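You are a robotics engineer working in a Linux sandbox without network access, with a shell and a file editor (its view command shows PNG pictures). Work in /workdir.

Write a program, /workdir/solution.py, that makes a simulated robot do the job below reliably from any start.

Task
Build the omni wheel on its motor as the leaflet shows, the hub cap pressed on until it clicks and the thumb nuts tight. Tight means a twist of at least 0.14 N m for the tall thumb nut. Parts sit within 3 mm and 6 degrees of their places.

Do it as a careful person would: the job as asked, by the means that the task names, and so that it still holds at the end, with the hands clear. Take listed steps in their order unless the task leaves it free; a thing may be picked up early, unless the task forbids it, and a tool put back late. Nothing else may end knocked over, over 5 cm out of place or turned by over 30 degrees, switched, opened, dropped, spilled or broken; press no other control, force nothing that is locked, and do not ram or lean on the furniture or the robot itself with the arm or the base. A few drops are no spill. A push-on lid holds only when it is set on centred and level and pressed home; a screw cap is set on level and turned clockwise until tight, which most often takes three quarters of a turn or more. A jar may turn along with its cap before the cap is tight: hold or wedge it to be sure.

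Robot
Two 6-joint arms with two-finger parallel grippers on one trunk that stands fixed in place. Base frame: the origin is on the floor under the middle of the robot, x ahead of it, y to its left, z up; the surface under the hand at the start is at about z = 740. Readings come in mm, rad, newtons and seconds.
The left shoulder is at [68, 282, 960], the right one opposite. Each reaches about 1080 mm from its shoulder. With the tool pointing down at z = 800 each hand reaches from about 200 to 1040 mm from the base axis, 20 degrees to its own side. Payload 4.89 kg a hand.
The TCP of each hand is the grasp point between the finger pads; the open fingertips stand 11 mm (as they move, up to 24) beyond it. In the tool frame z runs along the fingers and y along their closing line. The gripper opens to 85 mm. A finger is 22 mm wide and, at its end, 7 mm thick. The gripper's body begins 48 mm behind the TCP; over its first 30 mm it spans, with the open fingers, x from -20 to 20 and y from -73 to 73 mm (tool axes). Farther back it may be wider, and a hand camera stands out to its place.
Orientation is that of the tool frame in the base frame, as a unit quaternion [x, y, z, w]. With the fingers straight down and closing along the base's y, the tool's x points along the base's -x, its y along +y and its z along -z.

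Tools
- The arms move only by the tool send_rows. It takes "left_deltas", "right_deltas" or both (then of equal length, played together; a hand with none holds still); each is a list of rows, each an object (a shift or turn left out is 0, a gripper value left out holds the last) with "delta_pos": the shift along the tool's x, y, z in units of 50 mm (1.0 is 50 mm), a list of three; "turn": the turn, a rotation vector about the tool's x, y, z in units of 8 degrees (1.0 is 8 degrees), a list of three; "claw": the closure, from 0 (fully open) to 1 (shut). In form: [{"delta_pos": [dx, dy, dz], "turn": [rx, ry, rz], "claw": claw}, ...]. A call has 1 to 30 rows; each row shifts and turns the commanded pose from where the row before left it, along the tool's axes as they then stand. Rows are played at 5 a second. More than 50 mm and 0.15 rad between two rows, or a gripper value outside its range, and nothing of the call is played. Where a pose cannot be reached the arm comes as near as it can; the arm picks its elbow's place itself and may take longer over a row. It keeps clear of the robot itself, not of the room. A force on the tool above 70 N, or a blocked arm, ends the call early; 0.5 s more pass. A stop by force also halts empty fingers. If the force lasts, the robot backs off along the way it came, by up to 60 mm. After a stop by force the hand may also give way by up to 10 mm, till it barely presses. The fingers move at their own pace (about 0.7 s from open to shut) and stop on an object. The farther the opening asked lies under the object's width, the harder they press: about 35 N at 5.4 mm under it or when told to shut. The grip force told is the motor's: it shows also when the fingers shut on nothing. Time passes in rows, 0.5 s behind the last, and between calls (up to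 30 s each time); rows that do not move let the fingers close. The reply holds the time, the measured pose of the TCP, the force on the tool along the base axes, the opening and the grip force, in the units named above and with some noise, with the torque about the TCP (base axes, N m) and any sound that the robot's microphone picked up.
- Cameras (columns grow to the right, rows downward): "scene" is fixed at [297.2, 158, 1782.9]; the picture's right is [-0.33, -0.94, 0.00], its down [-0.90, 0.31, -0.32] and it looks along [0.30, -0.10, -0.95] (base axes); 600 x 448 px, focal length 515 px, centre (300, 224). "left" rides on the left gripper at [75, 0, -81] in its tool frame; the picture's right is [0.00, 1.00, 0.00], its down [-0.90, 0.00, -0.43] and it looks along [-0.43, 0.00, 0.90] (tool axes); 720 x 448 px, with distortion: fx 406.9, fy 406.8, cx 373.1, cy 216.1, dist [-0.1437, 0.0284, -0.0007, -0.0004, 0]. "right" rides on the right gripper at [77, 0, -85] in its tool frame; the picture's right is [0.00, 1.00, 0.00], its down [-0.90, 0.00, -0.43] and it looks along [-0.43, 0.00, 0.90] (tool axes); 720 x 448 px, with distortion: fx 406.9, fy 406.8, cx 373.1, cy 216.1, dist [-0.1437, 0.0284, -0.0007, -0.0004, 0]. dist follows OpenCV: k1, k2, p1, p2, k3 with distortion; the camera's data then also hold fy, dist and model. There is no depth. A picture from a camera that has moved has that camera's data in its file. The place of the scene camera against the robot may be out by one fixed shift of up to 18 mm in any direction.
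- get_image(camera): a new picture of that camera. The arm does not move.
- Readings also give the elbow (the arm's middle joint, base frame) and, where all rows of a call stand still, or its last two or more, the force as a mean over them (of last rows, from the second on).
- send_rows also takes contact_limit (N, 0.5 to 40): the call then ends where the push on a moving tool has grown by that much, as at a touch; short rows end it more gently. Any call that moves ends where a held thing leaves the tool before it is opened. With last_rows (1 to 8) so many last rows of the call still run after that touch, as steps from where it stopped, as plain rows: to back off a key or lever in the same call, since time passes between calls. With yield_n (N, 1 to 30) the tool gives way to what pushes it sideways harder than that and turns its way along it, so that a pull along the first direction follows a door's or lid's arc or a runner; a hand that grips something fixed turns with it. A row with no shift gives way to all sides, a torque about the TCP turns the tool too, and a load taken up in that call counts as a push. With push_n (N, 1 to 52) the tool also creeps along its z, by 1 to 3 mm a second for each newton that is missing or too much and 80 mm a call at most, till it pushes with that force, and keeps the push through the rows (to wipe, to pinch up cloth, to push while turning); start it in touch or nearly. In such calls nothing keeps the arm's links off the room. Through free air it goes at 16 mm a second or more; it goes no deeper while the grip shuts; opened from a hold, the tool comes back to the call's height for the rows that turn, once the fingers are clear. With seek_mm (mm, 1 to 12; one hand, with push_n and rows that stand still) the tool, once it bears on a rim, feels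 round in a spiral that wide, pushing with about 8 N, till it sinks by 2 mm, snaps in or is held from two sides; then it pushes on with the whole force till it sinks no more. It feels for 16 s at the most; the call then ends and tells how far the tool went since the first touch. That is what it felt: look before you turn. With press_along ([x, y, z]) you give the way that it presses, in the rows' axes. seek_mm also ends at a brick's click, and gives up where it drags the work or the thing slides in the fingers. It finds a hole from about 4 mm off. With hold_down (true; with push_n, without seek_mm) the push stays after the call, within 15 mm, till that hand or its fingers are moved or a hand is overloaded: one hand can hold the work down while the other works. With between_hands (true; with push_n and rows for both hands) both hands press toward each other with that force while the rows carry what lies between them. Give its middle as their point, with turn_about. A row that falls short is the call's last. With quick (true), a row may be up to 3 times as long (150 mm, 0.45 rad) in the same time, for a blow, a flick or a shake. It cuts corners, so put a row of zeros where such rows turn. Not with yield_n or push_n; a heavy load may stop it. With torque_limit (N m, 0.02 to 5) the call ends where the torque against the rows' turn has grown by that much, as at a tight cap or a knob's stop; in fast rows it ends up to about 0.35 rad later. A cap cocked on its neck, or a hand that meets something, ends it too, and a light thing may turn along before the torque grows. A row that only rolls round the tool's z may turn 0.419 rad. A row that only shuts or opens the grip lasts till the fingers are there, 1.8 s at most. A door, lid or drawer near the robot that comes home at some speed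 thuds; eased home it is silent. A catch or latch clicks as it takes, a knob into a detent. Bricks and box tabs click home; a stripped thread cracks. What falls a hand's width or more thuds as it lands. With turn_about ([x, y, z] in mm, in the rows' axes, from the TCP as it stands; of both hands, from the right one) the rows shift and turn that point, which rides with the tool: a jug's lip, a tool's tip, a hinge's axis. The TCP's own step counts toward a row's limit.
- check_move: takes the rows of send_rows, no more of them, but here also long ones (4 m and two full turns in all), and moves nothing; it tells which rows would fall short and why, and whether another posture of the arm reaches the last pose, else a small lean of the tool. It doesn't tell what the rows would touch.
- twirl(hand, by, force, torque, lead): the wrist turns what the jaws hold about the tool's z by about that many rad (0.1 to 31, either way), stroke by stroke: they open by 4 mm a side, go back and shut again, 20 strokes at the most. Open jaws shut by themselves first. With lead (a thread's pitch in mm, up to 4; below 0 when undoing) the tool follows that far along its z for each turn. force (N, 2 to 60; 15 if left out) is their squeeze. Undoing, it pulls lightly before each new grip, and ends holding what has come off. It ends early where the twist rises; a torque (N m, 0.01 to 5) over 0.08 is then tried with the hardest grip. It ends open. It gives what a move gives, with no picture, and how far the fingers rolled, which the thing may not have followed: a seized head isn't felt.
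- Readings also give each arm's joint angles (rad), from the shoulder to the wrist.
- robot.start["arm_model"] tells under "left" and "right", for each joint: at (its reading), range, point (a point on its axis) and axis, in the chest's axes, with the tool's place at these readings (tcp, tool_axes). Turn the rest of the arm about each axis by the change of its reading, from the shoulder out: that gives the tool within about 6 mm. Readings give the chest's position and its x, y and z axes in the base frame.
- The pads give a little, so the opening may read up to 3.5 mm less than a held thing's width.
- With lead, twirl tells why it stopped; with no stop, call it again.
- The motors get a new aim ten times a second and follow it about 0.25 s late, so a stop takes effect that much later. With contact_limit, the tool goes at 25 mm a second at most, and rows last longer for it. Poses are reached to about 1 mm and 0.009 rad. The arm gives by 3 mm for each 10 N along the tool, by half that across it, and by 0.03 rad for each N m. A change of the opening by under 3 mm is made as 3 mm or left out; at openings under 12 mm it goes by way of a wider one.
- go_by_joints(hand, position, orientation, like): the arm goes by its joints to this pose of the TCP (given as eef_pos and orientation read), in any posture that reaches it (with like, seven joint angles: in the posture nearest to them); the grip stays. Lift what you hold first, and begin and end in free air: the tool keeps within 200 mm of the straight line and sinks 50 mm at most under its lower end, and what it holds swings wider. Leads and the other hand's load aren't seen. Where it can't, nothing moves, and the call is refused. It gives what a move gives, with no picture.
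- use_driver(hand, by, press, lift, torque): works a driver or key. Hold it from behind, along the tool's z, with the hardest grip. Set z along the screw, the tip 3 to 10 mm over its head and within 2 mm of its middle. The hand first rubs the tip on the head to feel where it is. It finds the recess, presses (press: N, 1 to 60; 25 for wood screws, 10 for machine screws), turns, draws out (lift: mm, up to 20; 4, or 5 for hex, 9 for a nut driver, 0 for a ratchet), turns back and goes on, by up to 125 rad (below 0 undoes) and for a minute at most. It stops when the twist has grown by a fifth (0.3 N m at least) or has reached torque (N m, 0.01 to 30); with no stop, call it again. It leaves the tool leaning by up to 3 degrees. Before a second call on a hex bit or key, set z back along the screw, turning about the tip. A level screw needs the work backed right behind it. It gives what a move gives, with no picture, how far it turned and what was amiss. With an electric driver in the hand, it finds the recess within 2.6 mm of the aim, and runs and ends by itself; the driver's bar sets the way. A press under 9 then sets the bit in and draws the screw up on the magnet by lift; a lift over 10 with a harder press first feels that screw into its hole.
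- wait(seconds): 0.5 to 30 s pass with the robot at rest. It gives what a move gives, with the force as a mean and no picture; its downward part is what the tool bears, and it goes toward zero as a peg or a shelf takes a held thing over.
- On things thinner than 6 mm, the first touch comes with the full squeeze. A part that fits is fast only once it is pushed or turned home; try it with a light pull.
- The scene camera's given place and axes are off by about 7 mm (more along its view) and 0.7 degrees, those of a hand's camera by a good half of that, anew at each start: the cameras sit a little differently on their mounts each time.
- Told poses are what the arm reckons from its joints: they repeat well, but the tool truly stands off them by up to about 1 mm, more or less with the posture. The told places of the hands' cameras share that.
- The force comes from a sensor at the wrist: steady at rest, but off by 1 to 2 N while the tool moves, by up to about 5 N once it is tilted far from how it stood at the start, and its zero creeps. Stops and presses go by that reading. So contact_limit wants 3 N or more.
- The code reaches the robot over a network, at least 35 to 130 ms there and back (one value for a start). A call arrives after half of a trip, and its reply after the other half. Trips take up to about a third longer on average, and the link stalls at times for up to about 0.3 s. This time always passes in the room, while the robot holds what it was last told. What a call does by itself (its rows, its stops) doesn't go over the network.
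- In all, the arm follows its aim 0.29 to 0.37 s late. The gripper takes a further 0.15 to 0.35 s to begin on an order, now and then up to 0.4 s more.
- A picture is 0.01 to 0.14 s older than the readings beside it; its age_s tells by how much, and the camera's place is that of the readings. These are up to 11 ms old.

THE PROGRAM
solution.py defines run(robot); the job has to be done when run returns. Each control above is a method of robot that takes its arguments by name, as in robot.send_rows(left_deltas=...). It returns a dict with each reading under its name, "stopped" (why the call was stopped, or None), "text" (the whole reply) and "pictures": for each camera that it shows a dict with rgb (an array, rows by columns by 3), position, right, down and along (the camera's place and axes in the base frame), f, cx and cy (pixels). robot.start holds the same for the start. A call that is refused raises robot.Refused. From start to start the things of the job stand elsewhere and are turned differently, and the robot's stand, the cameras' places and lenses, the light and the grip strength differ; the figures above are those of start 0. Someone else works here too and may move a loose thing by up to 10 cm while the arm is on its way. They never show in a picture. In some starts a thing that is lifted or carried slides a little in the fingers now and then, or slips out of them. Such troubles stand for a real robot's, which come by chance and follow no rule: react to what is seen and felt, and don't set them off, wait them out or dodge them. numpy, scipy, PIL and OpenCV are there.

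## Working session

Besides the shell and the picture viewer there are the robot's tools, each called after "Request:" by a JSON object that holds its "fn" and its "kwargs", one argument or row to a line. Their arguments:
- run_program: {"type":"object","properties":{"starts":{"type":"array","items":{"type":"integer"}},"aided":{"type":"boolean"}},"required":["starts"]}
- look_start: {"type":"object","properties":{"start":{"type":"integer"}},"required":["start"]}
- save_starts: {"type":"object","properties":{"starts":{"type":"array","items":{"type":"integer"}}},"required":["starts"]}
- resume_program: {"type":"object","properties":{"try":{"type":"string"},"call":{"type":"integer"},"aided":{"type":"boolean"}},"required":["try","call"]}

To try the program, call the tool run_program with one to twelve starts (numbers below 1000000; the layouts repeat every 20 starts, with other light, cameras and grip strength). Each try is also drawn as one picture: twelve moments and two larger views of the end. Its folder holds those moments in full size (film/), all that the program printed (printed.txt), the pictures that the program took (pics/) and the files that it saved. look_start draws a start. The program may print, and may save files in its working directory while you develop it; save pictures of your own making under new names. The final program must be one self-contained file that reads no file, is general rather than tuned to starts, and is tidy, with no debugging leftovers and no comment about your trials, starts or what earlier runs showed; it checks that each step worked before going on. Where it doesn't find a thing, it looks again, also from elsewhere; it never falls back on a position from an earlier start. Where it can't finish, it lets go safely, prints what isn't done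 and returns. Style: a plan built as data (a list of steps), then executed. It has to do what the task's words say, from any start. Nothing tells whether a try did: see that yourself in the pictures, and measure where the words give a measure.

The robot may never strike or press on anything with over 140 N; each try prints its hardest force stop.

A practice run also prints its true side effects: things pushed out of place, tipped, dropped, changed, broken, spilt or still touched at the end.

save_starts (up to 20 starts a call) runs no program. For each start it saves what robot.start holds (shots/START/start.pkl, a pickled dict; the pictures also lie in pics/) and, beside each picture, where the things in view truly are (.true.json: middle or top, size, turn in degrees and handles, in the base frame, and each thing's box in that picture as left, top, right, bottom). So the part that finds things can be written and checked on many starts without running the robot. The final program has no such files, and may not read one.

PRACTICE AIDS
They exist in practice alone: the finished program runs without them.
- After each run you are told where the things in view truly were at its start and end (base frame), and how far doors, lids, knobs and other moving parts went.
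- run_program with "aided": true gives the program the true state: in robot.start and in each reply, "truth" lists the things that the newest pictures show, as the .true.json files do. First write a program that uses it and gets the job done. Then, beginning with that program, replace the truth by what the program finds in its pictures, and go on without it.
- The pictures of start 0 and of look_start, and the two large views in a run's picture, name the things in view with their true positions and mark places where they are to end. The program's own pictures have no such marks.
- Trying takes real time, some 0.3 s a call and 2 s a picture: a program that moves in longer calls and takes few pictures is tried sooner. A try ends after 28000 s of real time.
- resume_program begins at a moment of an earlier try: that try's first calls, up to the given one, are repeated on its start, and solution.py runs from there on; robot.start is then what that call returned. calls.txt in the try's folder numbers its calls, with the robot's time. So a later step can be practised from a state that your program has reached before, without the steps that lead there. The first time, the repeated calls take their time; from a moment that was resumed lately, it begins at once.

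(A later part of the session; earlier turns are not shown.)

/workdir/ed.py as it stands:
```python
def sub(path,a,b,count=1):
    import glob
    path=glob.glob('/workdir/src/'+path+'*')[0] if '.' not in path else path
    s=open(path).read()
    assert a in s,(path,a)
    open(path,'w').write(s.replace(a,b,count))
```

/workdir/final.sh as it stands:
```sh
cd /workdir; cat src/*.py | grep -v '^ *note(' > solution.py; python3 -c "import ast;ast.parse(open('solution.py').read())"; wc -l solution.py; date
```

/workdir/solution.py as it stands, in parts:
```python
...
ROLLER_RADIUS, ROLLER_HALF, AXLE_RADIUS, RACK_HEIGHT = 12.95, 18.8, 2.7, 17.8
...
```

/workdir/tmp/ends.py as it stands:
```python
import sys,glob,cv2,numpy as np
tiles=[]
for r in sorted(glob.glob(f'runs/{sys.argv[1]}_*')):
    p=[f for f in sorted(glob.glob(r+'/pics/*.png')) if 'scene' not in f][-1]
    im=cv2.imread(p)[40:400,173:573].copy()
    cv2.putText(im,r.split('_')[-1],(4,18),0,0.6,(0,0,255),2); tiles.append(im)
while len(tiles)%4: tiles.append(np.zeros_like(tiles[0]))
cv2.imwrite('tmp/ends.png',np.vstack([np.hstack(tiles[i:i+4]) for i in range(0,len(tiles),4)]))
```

View /workdir/tmp/ends.png

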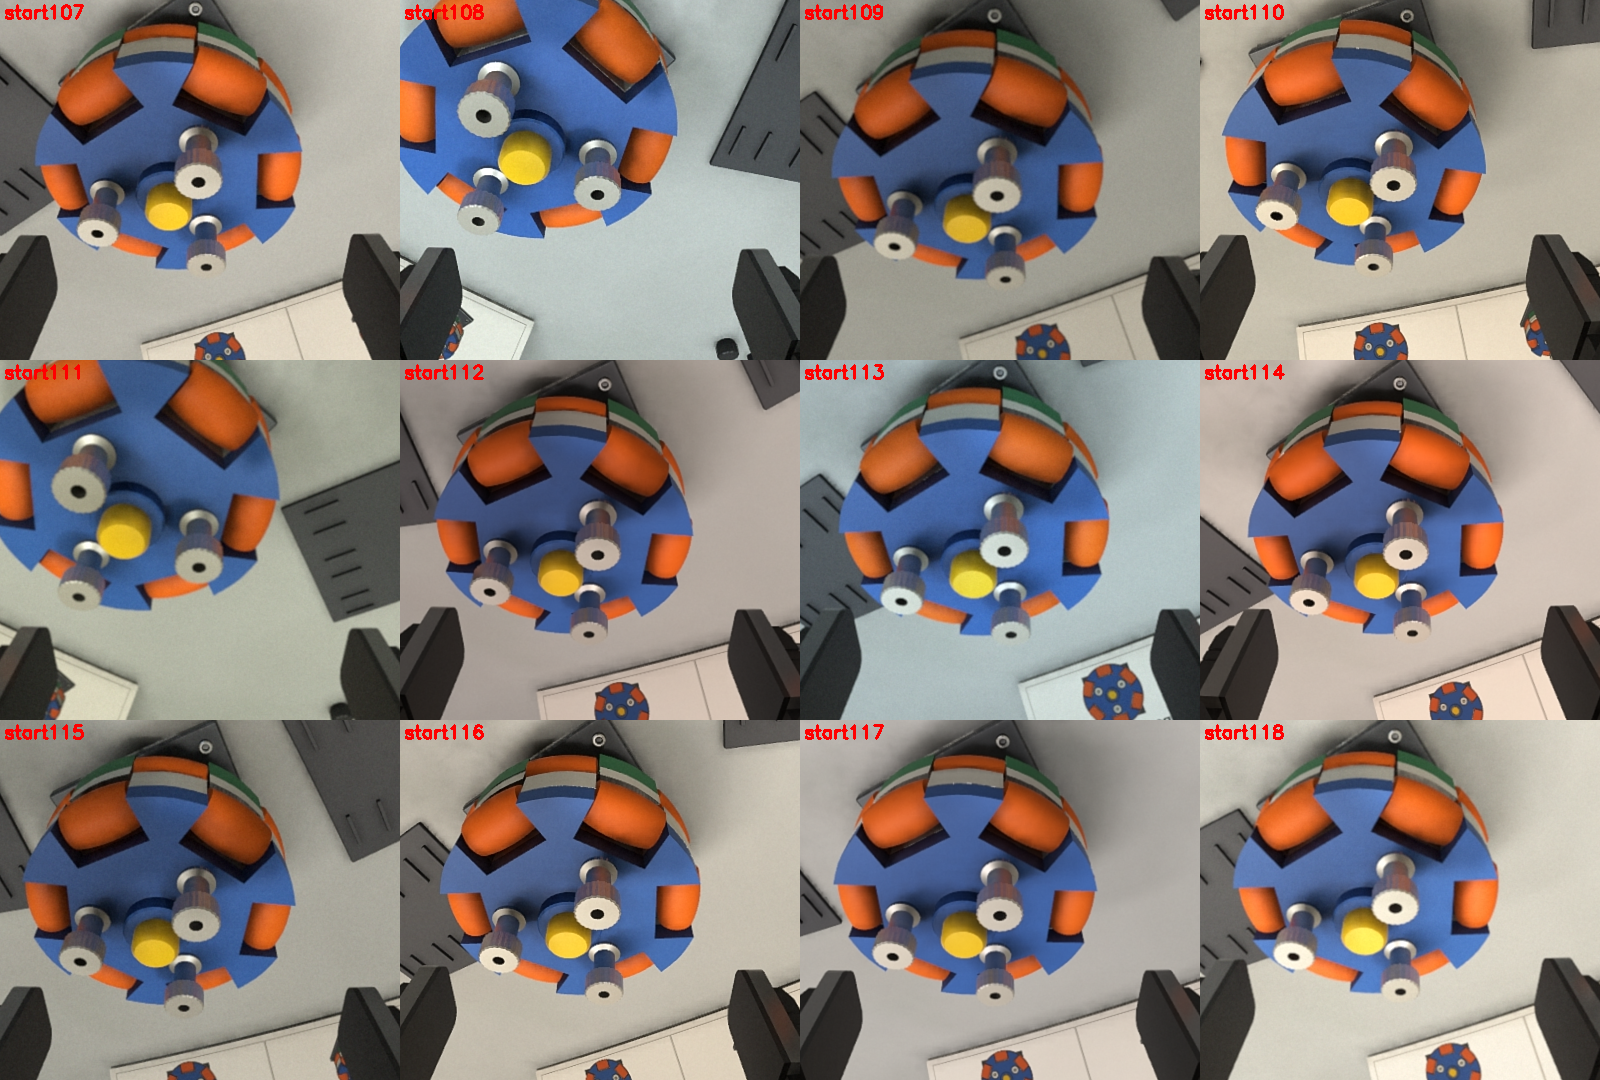

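```bash
cd /workdir && cp -r src src_old6 && PYTHONPATH=. python3 - <<'E'
from ed import sub
sub('45','-AXLE_RADIUS - 0.4, True','-AXLE_RADIUS - 0.9, True')
sub('90','except (Trouble, cell.robot.Refused) as trouble:','except Exception as trouble:  # a Trouble, a refused call or a fit that broke down')
E
sh final.sh && python3 tmp/unused.py && awk 'length>120' solution.py | wc -l && cp solution.py tmp/final_a.py
```

```text
1700 solution.py
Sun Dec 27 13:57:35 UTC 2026
unused def run
unused local edges {'eye'}
unused local edges {'eye'}
unused local posts {'low'}
unused local candidates {'floors'}
undefined set()
0
```

Request:
{"fn": "run_program", "kwargs": {
  "starts": [119,120,121,122,123,124,125,126,127,128,129,130]
}}

```text
start 119: the program ran to its end; ended at 1565 s after 509 calls; force stops 0; side effects: none; picture: runs/024_start119/film.png
truly, at the start (base frame, mm): wheel disc middle [740.0, 447.0, 753.0], turned -100.0 degrees; wheel disc middle [774.0, 210.0, 758.0], turned -95.0 degrees; wheel disc middle [807.0, -4.0, 750.0], turned -85.0 degrees; wheel roller middle [500.0, 468.0, 758.0], turned 77.0 degrees; wheel roller middle [487.0, 412.0, 758.0], turned 77.0 degrees; wheel roller middle [474.0, 357.0, 758.0], turned 77.0 degrees; wheel roller middle [581.0, 449.0, 758.0], turned 77.0 degrees; wheel roller middle [568.0, 393.0, 758.0], turned 77.0 degrees; wheel roller middle [556.0, 338.0, 758.0], turned 77.0 degrees; wheel roller middle [575.0, 64.0, 758.0], turned 88.0 degrees; wheel roller middle [573.0, 7.0, 758.0], turned 88.0 degrees; wheel roller middle [570.0, -50.0, 758.0], turned 88.0 degrees; wheel roller middle [659.0, 61.0, 758.0], turned 88.0 degrees; wheel roller middle [657.0, 4.0, 758.0], turned 88.0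 degrees; wheel roller middle [654.0, -53.0, 758.0], turned 88.0 degrees; hub cap middle [746.0, -134.0, 747.0], turned -97.0 degrees
truly, at the end (base frame, mm): wheel disc middle [606.0, 190.0, 799.0], turned -90.0 degrees; wheel disc middle [606.0, 190.0, 821.0], turned -90.0 degrees; wheel disc middle [606.0, 190.0, 841.0], turned -90.0 degrees; wheel roller middle [637.0, 137.0, 827.0], turned -60.0 degrees; wheel roller middle [543.0, 190.0, 827.0], turned 0.0 degrees; wheel roller middle [636.0, 243.0, 827.0], turned 60.0 degrees; wheel roller middle [575.0, 136.0, 827.0], turned 60.0 degrees; wheel roller middle [575.0, 244.0, 827.0], turned -60.0 degrees; wheel roller middle [667.0, 190.0, 827.0], turned 0.0 degrees; wheel roller middle [552.0, 159.0, 800.0], turned -150.0 degrees; wheel roller middle [606.0, 252.0, 800.0], turned 90.0 degrees; wheel roller middle [552.0, 221.0, 800.0], turned 150.0 degrees; hub cap middle [605.0, 190.0, 859.0], turned -82.0 degrees; tall thumb nut middle [588.0, 160.0, 859.0], turned -107.0 degrees; tall thumb nut middle [640.0, 190.0, 859.0], turned 25.0 degrees; tall thumb nut middle [588.0, 220.0, 859.0], turned 142.0 degrees
The wheel is built.

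start 120: the program ran to its end; ended at 1554 s after 544 calls; force stops 0; side effects: none; picture: runs/024_start120/film.png
truly, at the start (base frame, mm): wheel disc middle [720.0, 260.0, 753.0], turned -74.0 degrees; wheel disc middle [771.0, 60.0, 758.0], turned -170.0 degrees; wheel disc middle [793.0, -162.0, 750.0], turned 180.0 degrees; wheel roller middle [420.0, 277.0, 758.0], turned 124.0 degrees; wheel roller middle [452.0, 229.0, 758.0], turned 124.0 degrees; wheel roller middle [484.0, 182.0, 758.0], turned 124.0 degrees; wheel roller middle [490.0, 324.0, 758.0], turned 124.0 degrees; wheel roller middle [522.0, 277.0, 758.0], turned 124.0 degrees; wheel roller middle [554.0, 229.0, 758.0], turned 124.0 degrees; wheel roller middle [566.0, -119.0, 758.0], turned 87.0 degrees; wheel roller middle [564.0, -176.0, 758.0], turned 87.0 degrees; wheel roller middle [561.0, -233.0, 758.0], turned 87.0 degrees; wheel roller middle [650.0, -122.0, 758.0], turned 87.0 degrees; wheel roller middle [647.0, -179.0, 758.0], turned 87.0 degrees; wheel roller middle [645.0, -236.0, 758.0], turned 87.0 degrees; hub cap middle [776.0, -325.0, 747.0], turned 1.0 degrees
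truly, at the end (base frame, mm): wheel disc middle [605.0, 40.0, 799.0], turned -90.0 degrees; wheel disc middle [605.0, 40.0, 821.0], turned 150.0 degrees; wheel disc middle [605.0, 40.0, 841.0], turned 150.0 degrees; wheel roller middle [574.0, -14.0, 827.0], turned -120.0 degrees; wheel roller middle [637.0, -14.0, 827.0], turned 120.0 degrees; wheel roller middle [543.0, 40.0, 827.0], turned 180.0 degrees; wheel roller middle [551.0, 9.0, 800.0], turned -150.0 degrees; wheel roller middle [575.0, 94.0, 827.0], turned 120.0 degrees; wheel roller middle [667.0, 40.0, 827.0], turned 0.0 degrees; wheel roller middle [637.0, 94.0, 827.0], turned 60.0 degrees; wheel roller middle [552.0, 72.0, 800.0], turned -30.0 degrees; wheel roller middle [606.0, 102.0, 800.0], turned 90.0 degrees; hub cap middle [605.0, 40.0, 859.0], turned 30.0 degrees; tall thumb nut middle [588.0, 10.0, 859.0], turned -113.0 degrees; tall thumb nut middle [640.0, 40.0, 859.0], turned 164.0 degrees; tall thumb nut middle [588.0, 70.0, 859.0], turned 80.0 degrees
The wheel is built.

start 121: the program ran to its end; ended at 1628 s after 581 calls; force stops 0; side effects: none; picture: runs/024_start121/film.png
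truly, at the start (base frame, mm): wheel disc middle [727.0, 335.0, 753.0], turned -90.0 degrees; wheel disc middle [718.0, 128.0, 758.0], turned 84.0 degrees; wheel disc middle [724.0, -49.0, 750.0], turned -90.0 degrees; wheel roller middle [481.0, 405.0, 758.0], turned 109.0 degrees; wheel roller middle [499.0, 351.0, 758.0], turned 109.0 degrees; wheel roller middle [517.0, 297.0, 758.0], turned 109.0 degrees; wheel roller middle [560.0, 432.0, 758.0], turned 109.0 degrees; wheel roller middle [578.0, 378.0, 758.0], turned 109.0 degrees; wheel roller middle [597.0, 324.0, 758.0], turned 109.0 degrees; wheel roller middle [512.0, -17.0, 758.0], turned 95.0 degrees; wheel roller middle [517.0, -74.0, 758.0], turned 95.0 degrees; wheel roller middle [522.0, -131.0, 758.0], turned 95.0 degrees; wheel roller middle [596.0, -10.0, 758.0], turned 95.0 degrees; wheel roller middle [601.0, -67.0, 758.0], turned 95.0 degrees; wheel roller middle [606.0, -123.0, 758.0], turned 95.0 degrees; hub cap middle [525.0, -285.0, 747.0], turned 21.0 degrees
truly, at the end (base frame, mm): wheel disc middle [555.0, 140.0, 799.0], turned -89.0 degrees; wheel disc middle [555.0, 140.0, 821.0], turned 30.0 degrees; wheel disc middle [555.0, 140.0, 841.0], turned -90.0 degrees; wheel roller middle [523.0, 86.0, 827.0], turned -120.0 degrees; wheel roller middle [524.0, 194.0, 827.0], turned 120.0 degrees; wheel roller middle [617.0, 140.0, 827.0], turned -180.0 degrees; wheel roller middle [586.0, 86.0, 827.0], turned 120.0 degrees; wheel roller middle [492.0, 140.0, 827.0], turned -180.0 degrees; wheel roller middle [586.0, 194.0, 827.0], turned -120.0 degrees; wheel roller middle [501.0, 171.0, 800.0], turned 151.0 degrees; wheel roller middle [502.0, 108.0, 800.0], turned -149.0 degrees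; wheel roller middle [555.0, 201.0, 800.0], turned 91.0 degrees; hub cap middle [555.0, 140.0, 859.0], turned 66.0 degrees; tall thumb nut middle [590.0, 140.0, 859.0], turned 156.0 degrees; tall thumb nut middle [538.0, 170.0, 859.0], turned 156.0 degrees; tall thumb nut middle [538.0, 110.0, 859.0], turned -111.0 degrees
lay upper roller 2: the roller slipped
set thumb nut 2 on: the left arm fell short
The wheel is built.

start 122: the program ran to its end; ended at 1515 s after 534 calls; force stops 0; side effects: none; picture: runs/024_start122/film.png
truly, at the start (base frame, mm): wheel disc middle [716.0, 354.0, 753.0], turned -61.0 degrees; wheel disc middle [739.0, 70.0, 758.0], turned -85.0 degrees; wheel disc middle [732.0, -129.0, 750.0], turned -87.0 degrees; wheel roller middle [495.0, 356.0, 758.0], turned 55.0 degrees; wheel roller middle [462.0, 309.0, 758.0], turned 55.0 degrees; wheel roller middle [429.0, 263.0, 758.0], turned 55.0 degrees; wheel roller middle [564.0, 307.0, 758.0], turned 55.0 degrees; wheel roller middle [531.0, 261.0, 758.0], turned 55.0 degrees; wheel roller middle [498.0, 214.0, 758.0], turned 55.0 degrees; wheel roller middle [512.0, -68.0, 758.0], turned 93.0 degrees; wheel roller middle [515.0, -125.0, 758.0], turned 93.0 degrees; wheel roller middle [519.0, -182.0, 758.0], turned 93.0 degrees; wheel roller middle [596.0, -64.0, 758.0], turned 93.0 degrees; wheel roller middle [599.0, -120.0, 758.0], turned 93.0 degrees; wheel roller middle [602.0, -177.0, 758.0], turned 93.0 degrees; hub cap middle [760.0, -303.0, 747.0], turned 75.0 degrees
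truly, at the end (base frame, mm): wheel disc middle [555.0, 90.0, 799.0], turned -90.0 degrees; wheel disc middle [555.0, 90.0, 821.0], turned -90.0 degrees; wheel disc middle [555.0, 90.0, 841.0], turned -90.0 degrees; wheel roller middle [586.0, 36.0, 827.0], turned -60.0 degrees; wheel roller middle [524.0, 35.0, 827.0], turned 60.0 degrees; wheel roller middle [524.0, 144.0, 827.0], turned -60.0 degrees; wheel roller middle [493.0, 89.0, 827.0], turned 0.0 degrees; wheel roller middle [586.0, 143.0, 827.0], turned 60.0 degrees; wheel roller middle [501.0, 59.0, 800.0], turned 30.0 degrees; wheel roller middle [555.0, 152.0, 800.0], turned 90.0 degrees; wheel roller middle [618.0, 90.0, 827.0], turned 0.0 degrees; wheel roller middle [501.0, 121.0, 800.0], turned -30.0 degrees; hub cap middle [555.0, 90.0, 859.0], turned 106.0 degrees; tall thumb nut middle [538.0, 60.0, 859.0], turned -167.0 degrees; tall thumb nut middle [538.0, 120.0, 859.0], turned 145.0 degrees; tall thumb nut middle [590.0, 90.0, 859.0], turned 24.0 degrees
The wheel is built.

start 123: the program ran to its end; ended at 1537 s after 532 calls; force stops 0; side effects: none; picture: runs/024_start123/film.png
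truly, at the start (base frame, mm): wheel disc middle [722.0, 370.0, 753.0], turned -98.0 degrees; wheel disc middle [725.0, 180.0, 758.0], turned -79.0 degrees; wheel disc middle [784.0, -217.0, 750.0], turned -2.0 degrees; wheel roller middle [411.0, 388.0, 758.0], turned 122.0 degrees; wheel roller middle [442.0, 340.0, 758.0], turned 122.0 degrees; wheel roller middle [472.0, 292.0, 758.0], turned 122.0 degrees; wheel roller middle [482.0, 433.0, 758.0], turned 122.0 degrees; wheel roller middle [513.0, 385.0, 758.0], turned 122.0 degrees; wheel roller middle [543.0, 337.0, 758.0], turned 122.0 degrees; wheel roller middle [557.0, 22.0, 758.0], turned 77.0 degrees; wheel roller middle [544.0, -34.0, 758.0], turned 77.0 degrees; wheel roller middle [531.0, -89.0, 758.0], turned 77.0 degrees; wheel roller middle [639.0, 3.0, 758.0], turned 77.0 degrees; wheel roller middle [626.0, -53.0, 758.0], turned 77.0 degrees; wheel roller middle [613.0, -108.0, 758.0], turned 77.0 degrees; hub cap middle [371.0, -16.0, 747.0], turned -168.0 degrees
truly, at the end (base frame, mm): wheel disc middle [555.0, 140.0, 799.0], turned -90.0 degrees; wheel disc middle [555.0, 140.0, 821.0], turned -90.0 degrees; wheel disc middle [555.0, 140.0, 841.0], turned 30.0 degrees; wheel roller middle [523.0, 87.0, 827.0], turned -120.0 degrees; wheel roller middle [524.0, 194.0, 827.0], turned 120.0 degrees; wheel roller middle [618.0, 140.0, 827.0], turned 180.0 degrees; wheel roller middle [586.0, 87.0, 827.0], turned 120.0 degrees; wheel roller middle [493.0, 141.0, 827.0], turned 180.0 degrees; wheel roller middle [586.0, 193.0, 827.0], turned -120.0 degrees; wheel roller middle [501.0, 172.0, 800.0], turned 150.0 degrees; wheel roller middle [501.0, 109.0, 800.0], turned 30.0 degrees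; wheel roller middle [556.0, 202.0, 800.0], turned 89.0 degrees; hub cap middle [555.0, 140.0, 859.0], turned -138.0 degrees; tall thumb nut middle [538.0, 110.0, 859.0], turned -110.0 degrees; tall thumb nut middle [590.0, 140.0, 859.0], turned 158.0 degrees; tall thumb nut middle [538.0, 170.0, 859.0], turned 146.0 degrees
The wheel is built.

start 124: the program ran to its end; ended at 1455 s after 500 calls; force stops 0; side effects: none; picture: runs/024_start124/film.png
truly, at the start (base frame, mm): wheel disc middle [772.0, 294.0, 753.0], turned -94.0 degrees; wheel disc middle [882.0, 15.0, 758.0], turned -94.0 degrees; wheel disc middle [845.0, -218.0, 750.0], turned -96.0 degrees; wheel roller middle [563.0, 314.0, 758.0], turned 63.0 degrees; wheel roller middle [537.0, 264.0, 758.0], turned 63.0 degrees; wheel roller middle [511.0, 213.0, 758.0], turned 63.0 degrees; wheel roller middle [638.0, 275.0, 758.0], turned 63.0 degrees; wheel roller middle [611.0, 225.0, 758.0], turned 63.0 degrees; wheel roller middle [585.0, 174.0, 758.0], turned 63.0 degrees; wheel roller middle [621.0, -73.0, 758.0], turned 73.0 degrees; wheel roller middle [604.0, -127.0, 758.0], turned 73.0 degrees; wheel roller middle [588.0, -182.0, 758.0], turned 73.0 degrees; wheel roller middle [701.0, -97.0, 758.0], turned 73.0 degrees; wheel roller middle [685.0, -152.0, 758.0], turned 73.0 degrees; wheel roller middle [668.0, -206.0, 758.0], turned 73.0 degrees; hub cap middle [475.0, -133.0, 747.0], turned 119.0 degrees
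truly, at the end (base frame, mm): wheel disc middle [705.0, 40.0, 799.0], turned -90.0 degrees; wheel disc middle [705.0, 40.0, 821.0], turned -90.0 degrees; wheel disc middle [705.0, 41.0, 841.0], turned -90.0 degrees; wheel roller middle [736.0, -13.0, 827.0], turned -60.0 degrees; wheel roller middle [643.0, 39.0, 827.0], turned 0.0 degrees; wheel roller middle [736.0, 93.0, 827.0], turned 60.0 degrees; wheel roller middle [674.0, -13.0, 827.0], turned 60.0 degrees; wheel roller middle [674.0, 93.0, 827.0], turned -60.0 degrees; wheel roller middle [766.0, 40.0, 827.0], turned 0.0 degrees; wheel roller middle [704.0, 102.0, 800.0], turned 90.0 degrees; wheel roller middle [651.0, 8.0, 800.0], turned 30.0 degrees; wheel roller middle [650.0, 70.0, 800.0], turned -30.0 degrees; hub cap middle [704.0, 40.0, 859.0], turned 135.0 degrees; tall thumb nut middle [739.0, 41.0, 859.0], turned 164.0 degrees; tall thumb nut middle [687.0, 10.0, 859.0], turned -163.0 degrees; tall thumb nut middle [687.0, 70.0, 859.0], turned 86.0 degrees
The wheel is built.

start 125: the program ran to its end; ended at 1521 s after 537 calls; force stops 0; side effects: none; picture: runs/024_start125/film.png
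truly, at the start (base frame, mm): wheel disc middle [788.0, 260.0, 753.0], turned -87.0 degrees; wheel disc middle [781.0, 35.0, 758.0], turned -99.0 degrees; wheel disc middle [779.0, -146.0, 750.0], turned -90.0 degrees; wheel roller middle [480.0, 299.0, 758.0], turned 120.0 degrees; wheel roller middle [509.0, 250.0, 758.0], turned 120.0 degrees; wheel roller middle [537.0, 200.0, 758.0], turned 120.0 degrees; wheel roller middle [553.0, 341.0, 758.0], turned 120.0 degrees; wheel roller middle [581.0, 291.0, 758.0], turned 120.0 degrees; wheel roller middle [610.0, 242.0, 758.0], turned 120.0 degrees; wheel roller middle [561.0, -118.0, 758.0], turned 89.0 degrees; wheel roller middle [560.0, -175.0, 758.0], turned 89.0 degrees; wheel roller middle [559.0, -232.0, 758.0], turned 89.0 degrees; wheel roller middle [645.0, -120.0, 758.0], turned 89.0 degrees; wheel roller middle [644.0, -177.0, 758.0], turned 89.0 degrees; wheel roller middle [643.0, -234.0, 758.0], turned 89.0 degrees; hub cap middle [454.0, -224.0, 747.0], turned -96.0 degrees
truly, at the end (base frame, mm): wheel disc middle [605.0, 40.0, 799.0], turned -90.0 degrees; wheel disc middle [605.0, 40.0, 821.0], turned -90.0 degrees; wheel disc middle [605.0, 40.0, 841.0], turned -90.0 degrees; wheel roller middle [575.0, -14.0, 827.0], turned -120.0 degrees; wheel roller middle [574.0, 93.0, 827.0], turned 120.0 degrees; wheel roller middle [667.0, 41.0, 827.0], turned -180.0 degrees; wheel roller middle [636.0, -13.0, 827.0], turned 120.0 degrees; wheel roller middle [543.0, 40.0, 827.0], turned -180.0 degrees; wheel roller middle [635.0, 94.0, 827.0], turned -120.0 degrees; wheel roller middle [551.0, 8.0, 800.0], turned 30.0 degrees; wheel roller middle [604.0, 101.0, 800.0], turned 90.0 degrees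; wheel roller middle [551.0, 71.0, 800.0], turned -30.0 degrees; hub cap middle [605.0, 40.0, 859.0], turned -68.0 degrees; tall thumb nut middle [587.0, 10.0, 859.0], turned -100.0 degrees; tall thumb nut middle [640.0, 40.0, 859.0], turned 150.0 degrees; tall thumb nut middle [587.0, 70.0, 859.0], turned 75.0 degrees
The wheel is built.

start 126: the program ran to its end; ended at 1575 s after 530 calls; force stops 0; side effects: none; picture: runs/024_start126/film.png
truly, at the start (base frame, mm): wheel disc middle [784.0, 341.0, 753.0], turned -89.0 degrees; wheel disc middle [837.0, 112.0, 758.0], turned -90.0 degrees; wheel disc middle [840.0, -61.0, 750.0], turned -82.0 degrees; wheel roller middle [528.0, 345.0, 758.0], turned 62.0 degrees; wheel roller middle [501.0, 295.0, 758.0], turned 62.0 degrees; wheel roller middle [474.0, 245.0, 758.0], turned 62.0 degrees; wheel roller middle [602.0, 306.0, 758.0], turned 62.0 degrees; wheel roller middle [575.0, 256.0, 758.0], turned 62.0 degrees; wheel roller middle [548.0, 205.0, 758.0], turned 62.0 degrees; wheel roller middle [623.0, -69.0, 758.0], turned 91.0 degrees; wheel roller middle [624.0, -126.0, 758.0], turned 91.0 degrees; wheel roller middle [625.0, -183.0, 758.0], turned 91.0 degrees; wheel roller middle [707.0, -67.0, 758.0], turned 91.0 degrees; wheel roller middle [708.0, -124.0, 758.0], turned 91.0 degrees; wheel roller middle [709.0, -181.0, 758.0], turned 91.0 degrees; hub cap middle [497.0, -198.0, 747.0], turned 162.0 degrees
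truly, at the end (base frame, mm): wheel disc middle [655.0, 90.0, 799.0], turned -90.0 degrees; wheel disc middle [655.0, 90.0, 821.0], turned -90.0 degrees; wheel disc middle [655.0, 90.0, 841.0], turned -90.0 degrees; wheel roller middle [686.0, 37.0, 827.0], turned -60.0 degrees; wheel roller middle [592.0, 90.0, 827.0], turned 0.0 degrees; wheel roller middle [686.0, 143.0, 827.0], turned 60.0 degrees; wheel roller middle [623.0, 36.0, 827.0], turned 60.0 degrees; wheel roller middle [624.0, 143.0, 827.0], turned -60.0 degrees; wheel roller middle [716.0, 90.0, 827.0], turned 0.0 degrees; wheel roller middle [602.0, 121.0, 800.0], turned -30.0 degrees; wheel roller middle [602.0, 59.0, 800.0], turned 30.0 degrees; wheel roller middle [655.0, 153.0, 800.0], turned 90.0 degrees; hub cap middle [655.0, 90.0, 859.0], turned 177.0 degrees; tall thumb nut middle [638.0, 120.0, 859.0], turned 144.0 degrees; tall thumb nut middle [690.0, 90.0, 859.0], turned 158.0 degrees; tall thumb nut middle [638.0, 60.0, 859.0], turned -115.0 degrees
The wheel is built.

start 127: the program ran to its end; ended at 1583 s after 561 calls; force stops 0; side effects: none; picture: runs/024_start127/film.png
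truly, at the start (base frame, mm): wheel disc middle [740.0, 313.0, 753.0], turned 110.0 degrees; wheel disc middle [786.0, 58.0, 758.0], turned -90.0 degrees; wheel disc middle [751.0, -172.0, 750.0], turned -103.0 degrees; wheel roller middle [445.0, 309.0, 758.0], turned 84.0 degrees; wheel roller middle [439.0, 252.0, 758.0], turned 84.0 degrees; wheel roller middle [433.0, 196.0, 758.0], turned 84.0 degrees; wheel roller middle [529.0, 300.0, 758.0], turned 84.0 degrees; wheel roller middle [522.0, 243.0, 758.0], turned 84.0 degrees; wheel roller middle [516.0, 187.0, 758.0], turned 84.0 degrees; wheel roller middle [509.0, -68.0, 758.0], turned 93.0 degrees; wheel roller middle [512.0, -125.0, 758.0], turned 93.0 degrees; wheel roller middle [515.0, -182.0, 758.0], turned 93.0 degrees; wheel roller middle [593.0, -64.0, 758.0], turned 93.0 degrees; wheel roller middle [596.0, -121.0, 758.0], turned 93.0 degrees; wheel roller middle [599.0, -178.0, 758.0], turned 93.0 degrees; hub cap middle [561.0, -376.0, 747.0], turned -87.0 degrees
truly, at the end (base frame, mm): wheel disc middle [604.0, 41.0, 799.0], turned 31.0 degrees; wheel disc middle [604.0, 41.0, 821.0], turned -89.0 degrees; wheel disc middle [604.0, 41.0, 841.0], turned -89.0 degrees; wheel roller middle [636.0, -13.0, 827.0], turned -59.0 degrees; wheel roller middle [543.0, 39.0, 827.0], turned 1.0 degrees; wheel roller middle [635.0, 95.0, 827.0], turned -119.0 degrees; wheel roller middle [574.0, -13.0, 827.0], turned 61.0 degrees; wheel roller middle [572.0, 94.0, 827.0], turned -59.0 degrees; wheel roller middle [666.0, 42.0, 827.0], turned -179.0 degrees; wheel roller middle [604.0, 103.0, 800.0], turned 91.0 degrees; wheel roller middle [550.0, 71.0, 800.0], turned -29.0 degrees; wheel roller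 middle [552.0, 9.0, 800.0], turned 31.0 degrees; hub cap middle [604.0, 41.0, 859.0], turned -55.0 degrees; tall thumb nut middle [639.0, 42.0, 859.0], turned 159.0 degrees; tall thumb nut middle [586.0, 71.0, 859.0], turned 142.0 degrees; tall thumb nut middle [587.0, 10.0, 859.0], turned -167.0 degrees
The wheel is built.

start 128: the program ran to its end; ended at 1688 s after 648 calls; force stops 0; side effects: none; picture: runs/024_start128/film.png
truly, at the start (base frame, mm): wheel disc middle [661.0, 218.0, 753.0], turned -155.0 degrees; wheel disc middle [738.0, -19.0, 758.0], turned -97.0 degrees; wheel disc middle [737.0, -220.0, 750.0], turned -83.0 degrees; wheel roller middle [369.0, 207.0, 758.0], turned 120.0 degrees; wheel roller middle [398.0, 158.0, 758.0], turned 120.0 degrees; wheel roller middle [427.0, 108.0, 758.0], turned 120.0 degrees; wheel roller middle [442.0, 249.0, 758.0], turned 120.0 degrees; wheel roller middle [471.0, 200.0, 758.0], turned 120.0 degrees; wheel roller middle [499.0, 151.0, 758.0], turned 120.0 degrees; wheel roller middle [515.0, -192.0, 758.0], turned 83.0 degrees; wheel roller middle [508.0, -248.0, 758.0], turned 83.0 degrees; wheel roller middle [501.0, -305.0, 758.0], turned 83.0 degrees; wheel roller middle [598.0, -202.0, 758.0], turned 83.0 degrees; wheel roller middle [591.0, -258.0, 758.0], turned 83.0 degrees; wheel roller middle [585.0, -315.0, 758.0], turned 83.0 degrees; hub cap middle [312.0, -273.0, 747.0], turned 105.0 degrees
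truly, at the end (base frame, mm): wheel disc middle [555.0, -10.0, 799.0], turned 150.0 degrees; wheel disc middle [555.0, -10.0, 821.0], turned -90.0 degrees; wheel disc middle [555.0, -10.0, 841.0], turned -90.0 degrees; wheel roller middle [524.0, -63.0, 827.0], turned 60.0 degrees; wheel roller middle [524.0, 44.0, 827.0], turned 120.0 degrees; wheel roller middle [617.0, -10.0, 827.0], turned 0.0 degrees; wheel roller middle [586.0, -64.0, 827.0], turned 120.0 degrees; wheel roller middle [492.0, -10.0, 827.0], turned 180.0 degrees; wheel roller middle [586.0, 43.0, 827.0], turned -120.0 degrees; wheel roller middle [501.0, -41.0, 800.0], turned 30.0 degrees; hub cap middle [555.0, -10.0, 859.0], turned -104.0 degrees; tall thumb nut middle [537.0, 20.0, 859.0], turned 38.0 degrees; tall thumb nut middle [590.0, -10.0, 859.0], turned -6.0 degrees; tall thumb nut middle [538.0, -40.0, 859.0], turned -157.0 degrees; planet gear middle [508.0, 595.0, 750.0], turned -90.0 degrees; planet gear middle [508.0, 515.0, 750.0], turned -90.0 degrees
set thumb nut 3 on: the fingers did not get hold of the thumb nut
The wheel is built.

start 129: the program ran to its end; ended at 1584 s after 548 calls; force stops 0; side effects: none; picture: runs/024_start129/film.png
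truly, at the start (base frame, mm): wheel disc middle [745.0, 302.0, 753.0], turned -83.0 degrees; wheel disc middle [768.0, 38.0, 758.0], turned -96.0 degrees; wheel disc middle [761.0, -136.0, 750.0], turned -88.0 degrees; wheel roller middle [491.0, 303.0, 758.0], turned 99.0 degrees; wheel roller middle [500.0, 246.0, 758.0], turned 99.0 degrees; wheel roller middle [509.0, 190.0, 758.0], turned 99.0 degrees; wheel roller middle [574.0, 316.0, 758.0], turned 99.0 degrees; wheel roller middle [583.0, 260.0, 758.0], turned 99.0 degrees; wheel roller middle [592.0, 203.0, 758.0], turned 99.0 degrees; wheel roller middle [557.0, -76.0, 758.0], turned 86.0 degrees; wheel roller middle [553.0, -133.0, 758.0], turned 86.0 degrees; wheel roller middle [548.0, -190.0, 758.0], turned 86.0 degrees; wheel roller middle [640.0, -82.0, 758.0], turned 86.0 degrees; wheel roller middle [636.0, -139.0, 758.0], turned 86.0 degrees; wheel roller middle [632.0, -196.0, 758.0], turned 86.0 degrees; hub cap middle [705.0, -244.0, 747.0], turned -129.0 degrees
truly, at the end (base frame, mm): wheel disc middle [605.0, 40.0, 799.0], turned -90.0 degrees; wheel disc middle [605.0, 40.0, 821.0], turned -90.0 degrees; wheel disc middle [605.0, 40.0, 841.0], turned -90.0 degrees; wheel roller middle [575.0, -14.0, 827.0], turned -120.0 degrees; wheel roller middle [575.0, 93.0, 827.0], turned 120.0 degrees; wheel roller middle [668.0, 40.0, 827.0], turned 180.0 degrees; wheel roller middle [637.0, -14.0, 827.0], turned 120.0 degrees; wheel roller middle [543.0, 39.0, 827.0], turned 180.0 degrees; wheel roller middle [636.0, 93.0, 827.0], turned -120.0 degrees; wheel roller middle [551.0, 8.0, 800.0], turned 30.0 degrees; wheel roller middle [605.0, 101.0, 800.0], turned 90.0 degrees; wheel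 roller middle [552.0, 71.0, 800.0], turned -30.0 degrees; hub cap middle [605.0, 40.0, 859.0], turned -99.0 degrees; tall thumb nut middle [640.0, 40.0, 859.0], turned 167.0 degrees; tall thumb nut middle [588.0, 70.0, 859.0], turned 83.0 degrees; tall thumb nut middle [588.0, 10.0, 859.0], turned -117.0 degrees
lay the green disc: the fingers did not get hold of the green disc
The wheel is built.

start 130: the program ran to its end; ended at 1502 s after 517 calls; force stops 0; side effects: none; picture: runs/024_start130/film.png
truly, at the start (base frame, mm): wheel disc middle [810.0, 487.0, 753.0], turned 96.0 degrees; wheel disc middle [832.0, 234.0, 758.0], turned -82.0 degrees; wheel disc middle [820.0, -36.0, 750.0], turned 173.0 degrees; wheel roller middle [571.0, 470.0, 758.0], turned 80.0 degrees; wheel roller middle [560.0, 414.0, 758.0], turned 80.0 degrees; wheel roller middle [550.0, 358.0, 758.0], turned 80.0 degrees; wheel roller middle [653.0, 455.0, 758.0], turned 80.0 degrees; wheel roller middle [643.0, 399.0, 758.0], turned 80.0 degrees; wheel roller middle [633.0, 343.0, 758.0], turned 80.0 degrees; wheel roller middle [505.0, 8.0, 758.0], turned 123.0 degrees; wheel roller middle [536.0, -40.0, 758.0], turned 123.0 degrees; wheel roller middle [566.0, -88.0, 758.0], turned 123.0 degrees; wheel roller middle [576.0, 53.0, 758.0], turned 123.0 degrees; wheel roller middle [607.0, 5.0, 758.0], turned 123.0 degrees; wheel roller middle [637.0, -43.0, 758.0], turned 123.0 degrees; hub cap middle [827.0, -208.0, 747.0], turned 139.0 degrees
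truly, at the end (base frame, mm): wheel disc middle [655.0, 190.0, 799.0], turned 30.0 degrees; wheel disc middle [656.0, 190.0, 821.0], turned -91.0 degrees; wheel disc middle [656.0, 190.0, 841.0], turned 150.0 degrees; wheel roller middle [686.0, 137.0, 827.0], turned -61.0 degrees; wheel roller middle [593.0, 190.0, 827.0], turned -1.0 degrees; wheel roller middle [686.0, 243.0, 827.0], turned 60.0 degrees; wheel roller middle [625.0, 137.0, 827.0], turned 60.0 degrees; wheel roller middle [626.0, 244.0, 827.0], turned -61.0 degrees; wheel roller middle [718.0, 189.0, 827.0], turned -1.0 degrees; wheel roller middle [602.0, 221.0, 800.0], turned 150.0 degrees; wheel roller middle [601.0, 159.0, 800.0], turned -150.0 degrees; wheel roller middle [656.0, 253.0, 800.0], turned 90.0 degrees; hub cap middle [655.0, 190.0, 859.0], turned 169.0 degrees; tall thumb nut middle [638.0, 160.0, 859.0], turned -166.0 degrees; tall thumb nut middle [638.0, 221.0, 859.0], turned 144.0 degrees; tall thumb nut middle [690.0, 190.0, 859.0], turned -73.0 degrees
The wheel is built.
```

```bash
cd /workdir && python3 tmp/ends.py 024; ls runs/024_start121; cat runs/024_start121/printed.txt; grep -n "twirl" runs/024_start121/calls.txt | head -20; sed -n '478,530p' runs/024_start121/calls.txt | tr '\n' ';'
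```

```text
calls.txt
film
film.png
pics
printed.txt
solution.py
lay upper roller 2: the roller slipped
set thumb nut 2 on: the left arm fell short
The wheel is built.
442:442 918.4 s twirl
444:444 982.1 s twirl
446:446 1016.9 s twirl
505:505 1205.7 s twirl
507:507 1270.6 s twirl
509:509 1306.6 s twirl
554:554 1463.3 s twirl
556:556 1527.5 s twirl
558:558 1563.1 s twirl
567:567 1590.4 s twirl
576:576 1617.7 s twirl
478 1086.4 s get_image;479 1090.2 s send_rows;480 1090.3 s get_image;481 1094.5 s send_rows;482 1094.6 s get_image;483 1100.7 s send_rows;484 1100.7 s get_image;485 1102.5 s send_rows;486 1105.9 s send_rows;487 1108.0 s send_rows;488 1109.5 s send_rows;489 1111.0 s send_rows;490 1112.8 s send_rows;491 1119.6 s send_rows;492 1120.6 s send_rows;493 1120.6 s get_image;494 1122.3 s send_rows;495 1124.0 s send_rows;496 1125.3 s send_rows;497 1126.7 s send_rows;498 1129.6 s send_rows;499 1131.2 s send_rows;500 1131.2 s get_image;501 1133.2 s send_rows;502 1136.5 s send_rows;503 1138.5 s send_rows;504 1140.0 s send_rows;505 1205.7 s twirl;506 1206.8 s send_rows;507 1270.6 s twirl;508 1271.7 s send_rows;509 1306.6 s twirl;510 1307.9 s send_rows;511 1310.7 s send_rows;512 1312.4 s send_rows;513 1312.4 s get_image;514 1316.7 s send_rows;515 1319.8 s send_rows;516 1319.9 s get_image;517 1325.2 s send_rows;518 1325.2 s get_image;519 1330.9 s send_rows;520 1331.0 s get_image;521 1337.2 s send_rows;522 1337.2 s get_image;523 1341.1 s send_rows;524 1345.5 s send_rows;525 1345.5 s get_image;526 1350.3 s send_rows;527 1350.4 s get_image;528 1352.3 s send_rows;529 1356.3 s send_rows;530 1358.2 s send_rows;
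```

View /workdir/tmp/ends.png

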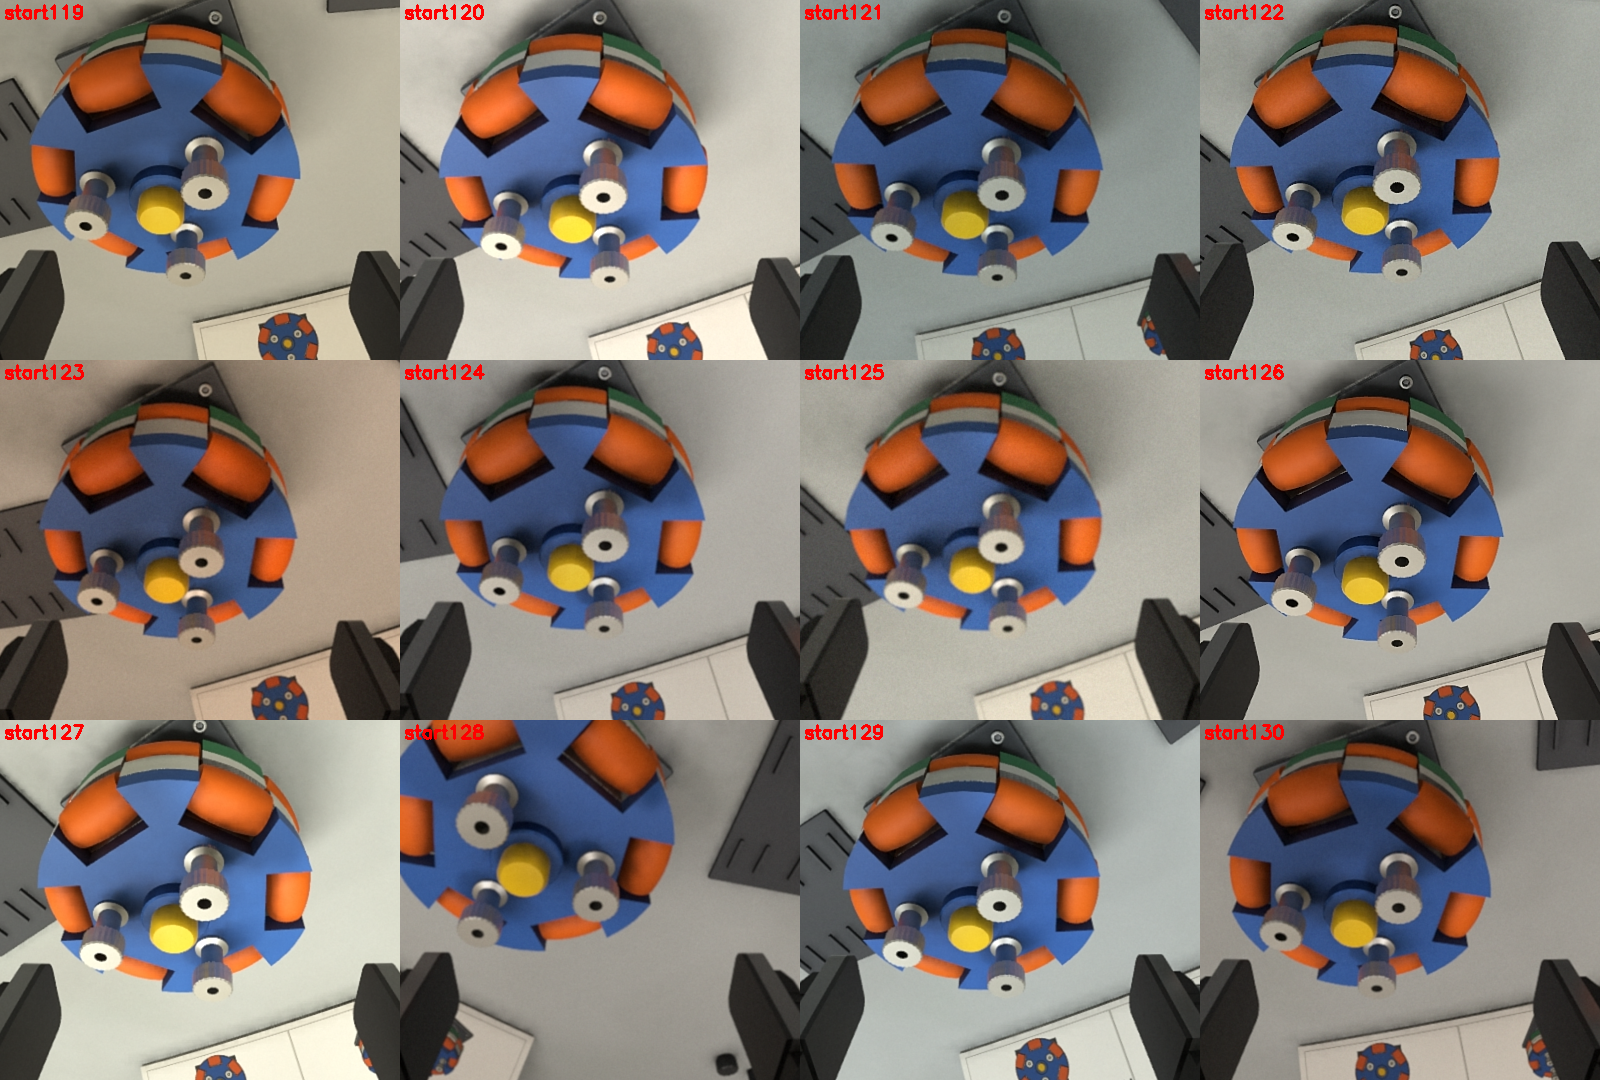

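```bash
cd /workdir && sed -n '447,493p' runs/024_start121/calls.txt | tr '\n' ';'; echo; python3 - <<'E'
import glob,json,cv2,numpy as np
fs=[f for f in sorted(glob.glob('runs/024_start121/pics/*.png')) if 448<=int(f.split('/')[-1][:3])<=502]
t=[]
for f in fs:
    j=json.load(open(f[:-4]+'.json')); print(f.split('/')[-1],np.round(j['position']),np.round(j['along'],2),np.round(j['right'],2))
    im=cv2.resize(cv2.imread(f),(400,250)); cv2.putText(im,f.split('/')[-1],(4,18),0,0.6,(0,0,255),2); t.append(im)
while len(t)%4: t.append(np.zeros_like(t[0]))
cv2.imwrite('tmp/s.png',np.vstack([np.hstack(t[i:i+4]) for i in range(0,len(t),4)]))
E
```

```text
447 1018.3 s send_rows;448 1021.0 s send_rows;449 1022.7 s send_rows;450 1022.8 s get_image;451 1025.8 s send_rows;452 1025.9 s get_image;453 1031.7 s send_rows;454 1031.7 s get_image;455 1036.5 s send_rows;456 1036.6 s get_image;457 1042.3 s send_rows;458 1047.3 s send_rows;459 1049.3 s send_rows;460 1050.8 s send_rows;461 1052.2 s send_rows;462 1053.9 s send_rows;463 1058.1 s send_rows;464 1061.5 s send_rows;465 1062.8 s send_rows;466 1064.1 s send_rows;467 1066.5 s send_rows;468 1068.1 s send_rows;469 1068.1 s get_image;470 1073.8 s send_rows;471 1073.8 s get_image;472 1076.0 s send_rows;473 1080.0 s send_rows;474 1080.9 s send_rows;475 1082.1 s send_rows;476 1084.8 s send_rows;477 1086.3 s send_rows;478 1086.4 s get_image;479 1090.2 s send_rows;480 1090.3 s get_image;481 1094.5 s send_rows;482 1094.6 s get_image;483 1100.7 s send_rows;484 1100.7 s get_image;485 1102.5 s send_rows;486 1105.9 s send_rows;487 1108.0 s send_rows;488 1109.5 s send_rows;489 1111.0 s send_rows;490 1112.8 s send_rows;491 1119.6 s send_rows;492 1120.6 s send_rows;493 1120.6 s get_image;
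454_left.png [ 447.  201. 1005.] [ 0.56 -0.31 -0.77] [0.49 0.87 0.  ]
457_right.png [ 302. -300. 1088.] [ 0.34 -0.   -0.94] [ 0.  1. -0.]
460_left.png [ 417. -137.  925.] [ 0.24 -0.36 -0.9 ] [0.84 0.54 0.  ]
462_left.png [376. -72. 859.] [ 0.45 -0.69 -0.57] [0.84 0.54 0.  ]
473_left.png [461. 142. 904.] [ 0.94 -0.01 -0.33] [ 0.01  1.   -0.  ]
487_left.png [ 481.  198. 1009.] [ 0.57 -0.3  -0.76] [0.47 0.88 0.  ]
```

View /workdir/tmp/s.png

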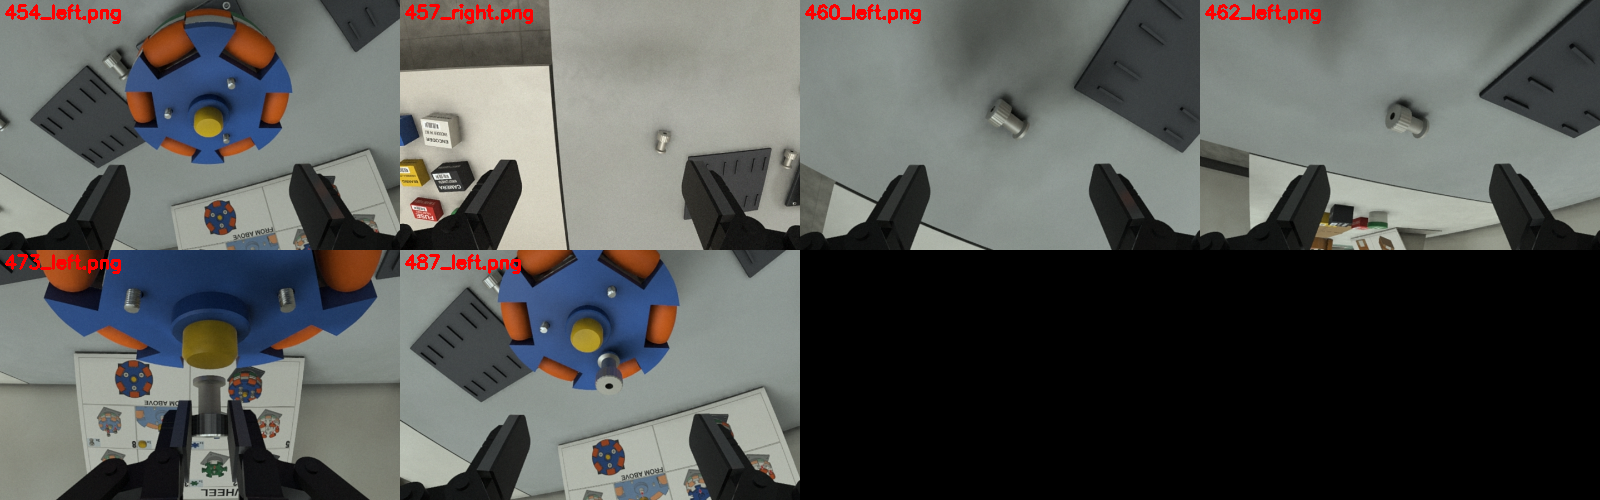

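```bash
cd /workdir && python3 - <<'E'
import glob,json,cv2,numpy as np
fs=[f for f in sorted(glob.glob('runs/024_start121/pics/*.png')) if int(f.split('/')[-1][:3])>488][:16]
t=[]
for f in fs:
    j=json.load(open(f[:-4]+'.json')); print(f.split('/')[-1],np.round(j['position']),np.round(j['along'],2),np.round(j['right'],2))
    im=cv2.resize(cv2.imread(f),(400,250)); cv2.putText(im,f.split('/')[-1],(4,18),0,0.6,(0,0,255),2); t.append(im)
while len(t)%4: t.append(np.zeros_like(t[0]))
cv2.imwrite('tmp/s.png',np.vstack([np.hstack(t[i:i+4]) for i in range(0,len(t),4)]))
E
```

```text
503_left.png [ 483.  198. 1010.] [ 0.57 -0.3  -0.77] [ 0.47  0.88 -0.  ]
505_left.png [425. 109. 960.] [ 0.33 -0.28 -0.9 ] [ 0.65  0.76 -0.  ]
507_left.png [437.  -9. 924.] [ 0.33  0.27 -0.9 ] [-0.63  0.77  0.  ]
510_scene.png [ 286.   11. 1731.] [ 0.3   0.18 -0.94] [ 0.51 -0.86  0.  ]
523_left.png [269. 303. 978.] [ 0.38 -0.21 -0.9 ] [0.49 0.87 0.  ]
525_left.png [392. 327. 925.] [-0.14 -0.41 -0.9 ] [ 0.94 -0.33  0.  ]
532_left.png [ 429.  227. 1009.] [ 0.57 -0.3  -0.76] [0.47 0.89 0.  ]
534_left.png [ 532.  293. 1009.] [ 0.03 -0.64 -0.77] [1.   0.04 0.  ]
537_left.png [269. 301. 978.] [ 0.37 -0.21 -0.9 ] [0.49 0.87 0.  ]
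539_left.png [392. 327. 925.] [-0.15 -0.41 -0.9 ] [ 0.94 -0.33 -0.  ]
548_left.png [412. 206. 905.] [ 0.91 -0.25 -0.33] [ 0.27  0.96 -0.  ]
555_left.png [ 430.  227. 1010.] [ 0.57 -0.29 -0.77] [0.46 0.89 0.  ]
570_left.png [ 430.  227. 1010.] [ 0.57 -0.3  -0.77] [0.46 0.89 0.  ]
573_right.png [ 302. -300. 1088.] [ 0.34 -0.   -0.94] [0. 1. 0.]
575_right.png [ 592. -299. 1089.] [ 0.34 -0.   -0.94] [0. 1. 0.]
577_right.png [ 302.  -32. 1088.] [ 0.34  0.   -0.94] [-0.  1.  0.]
```

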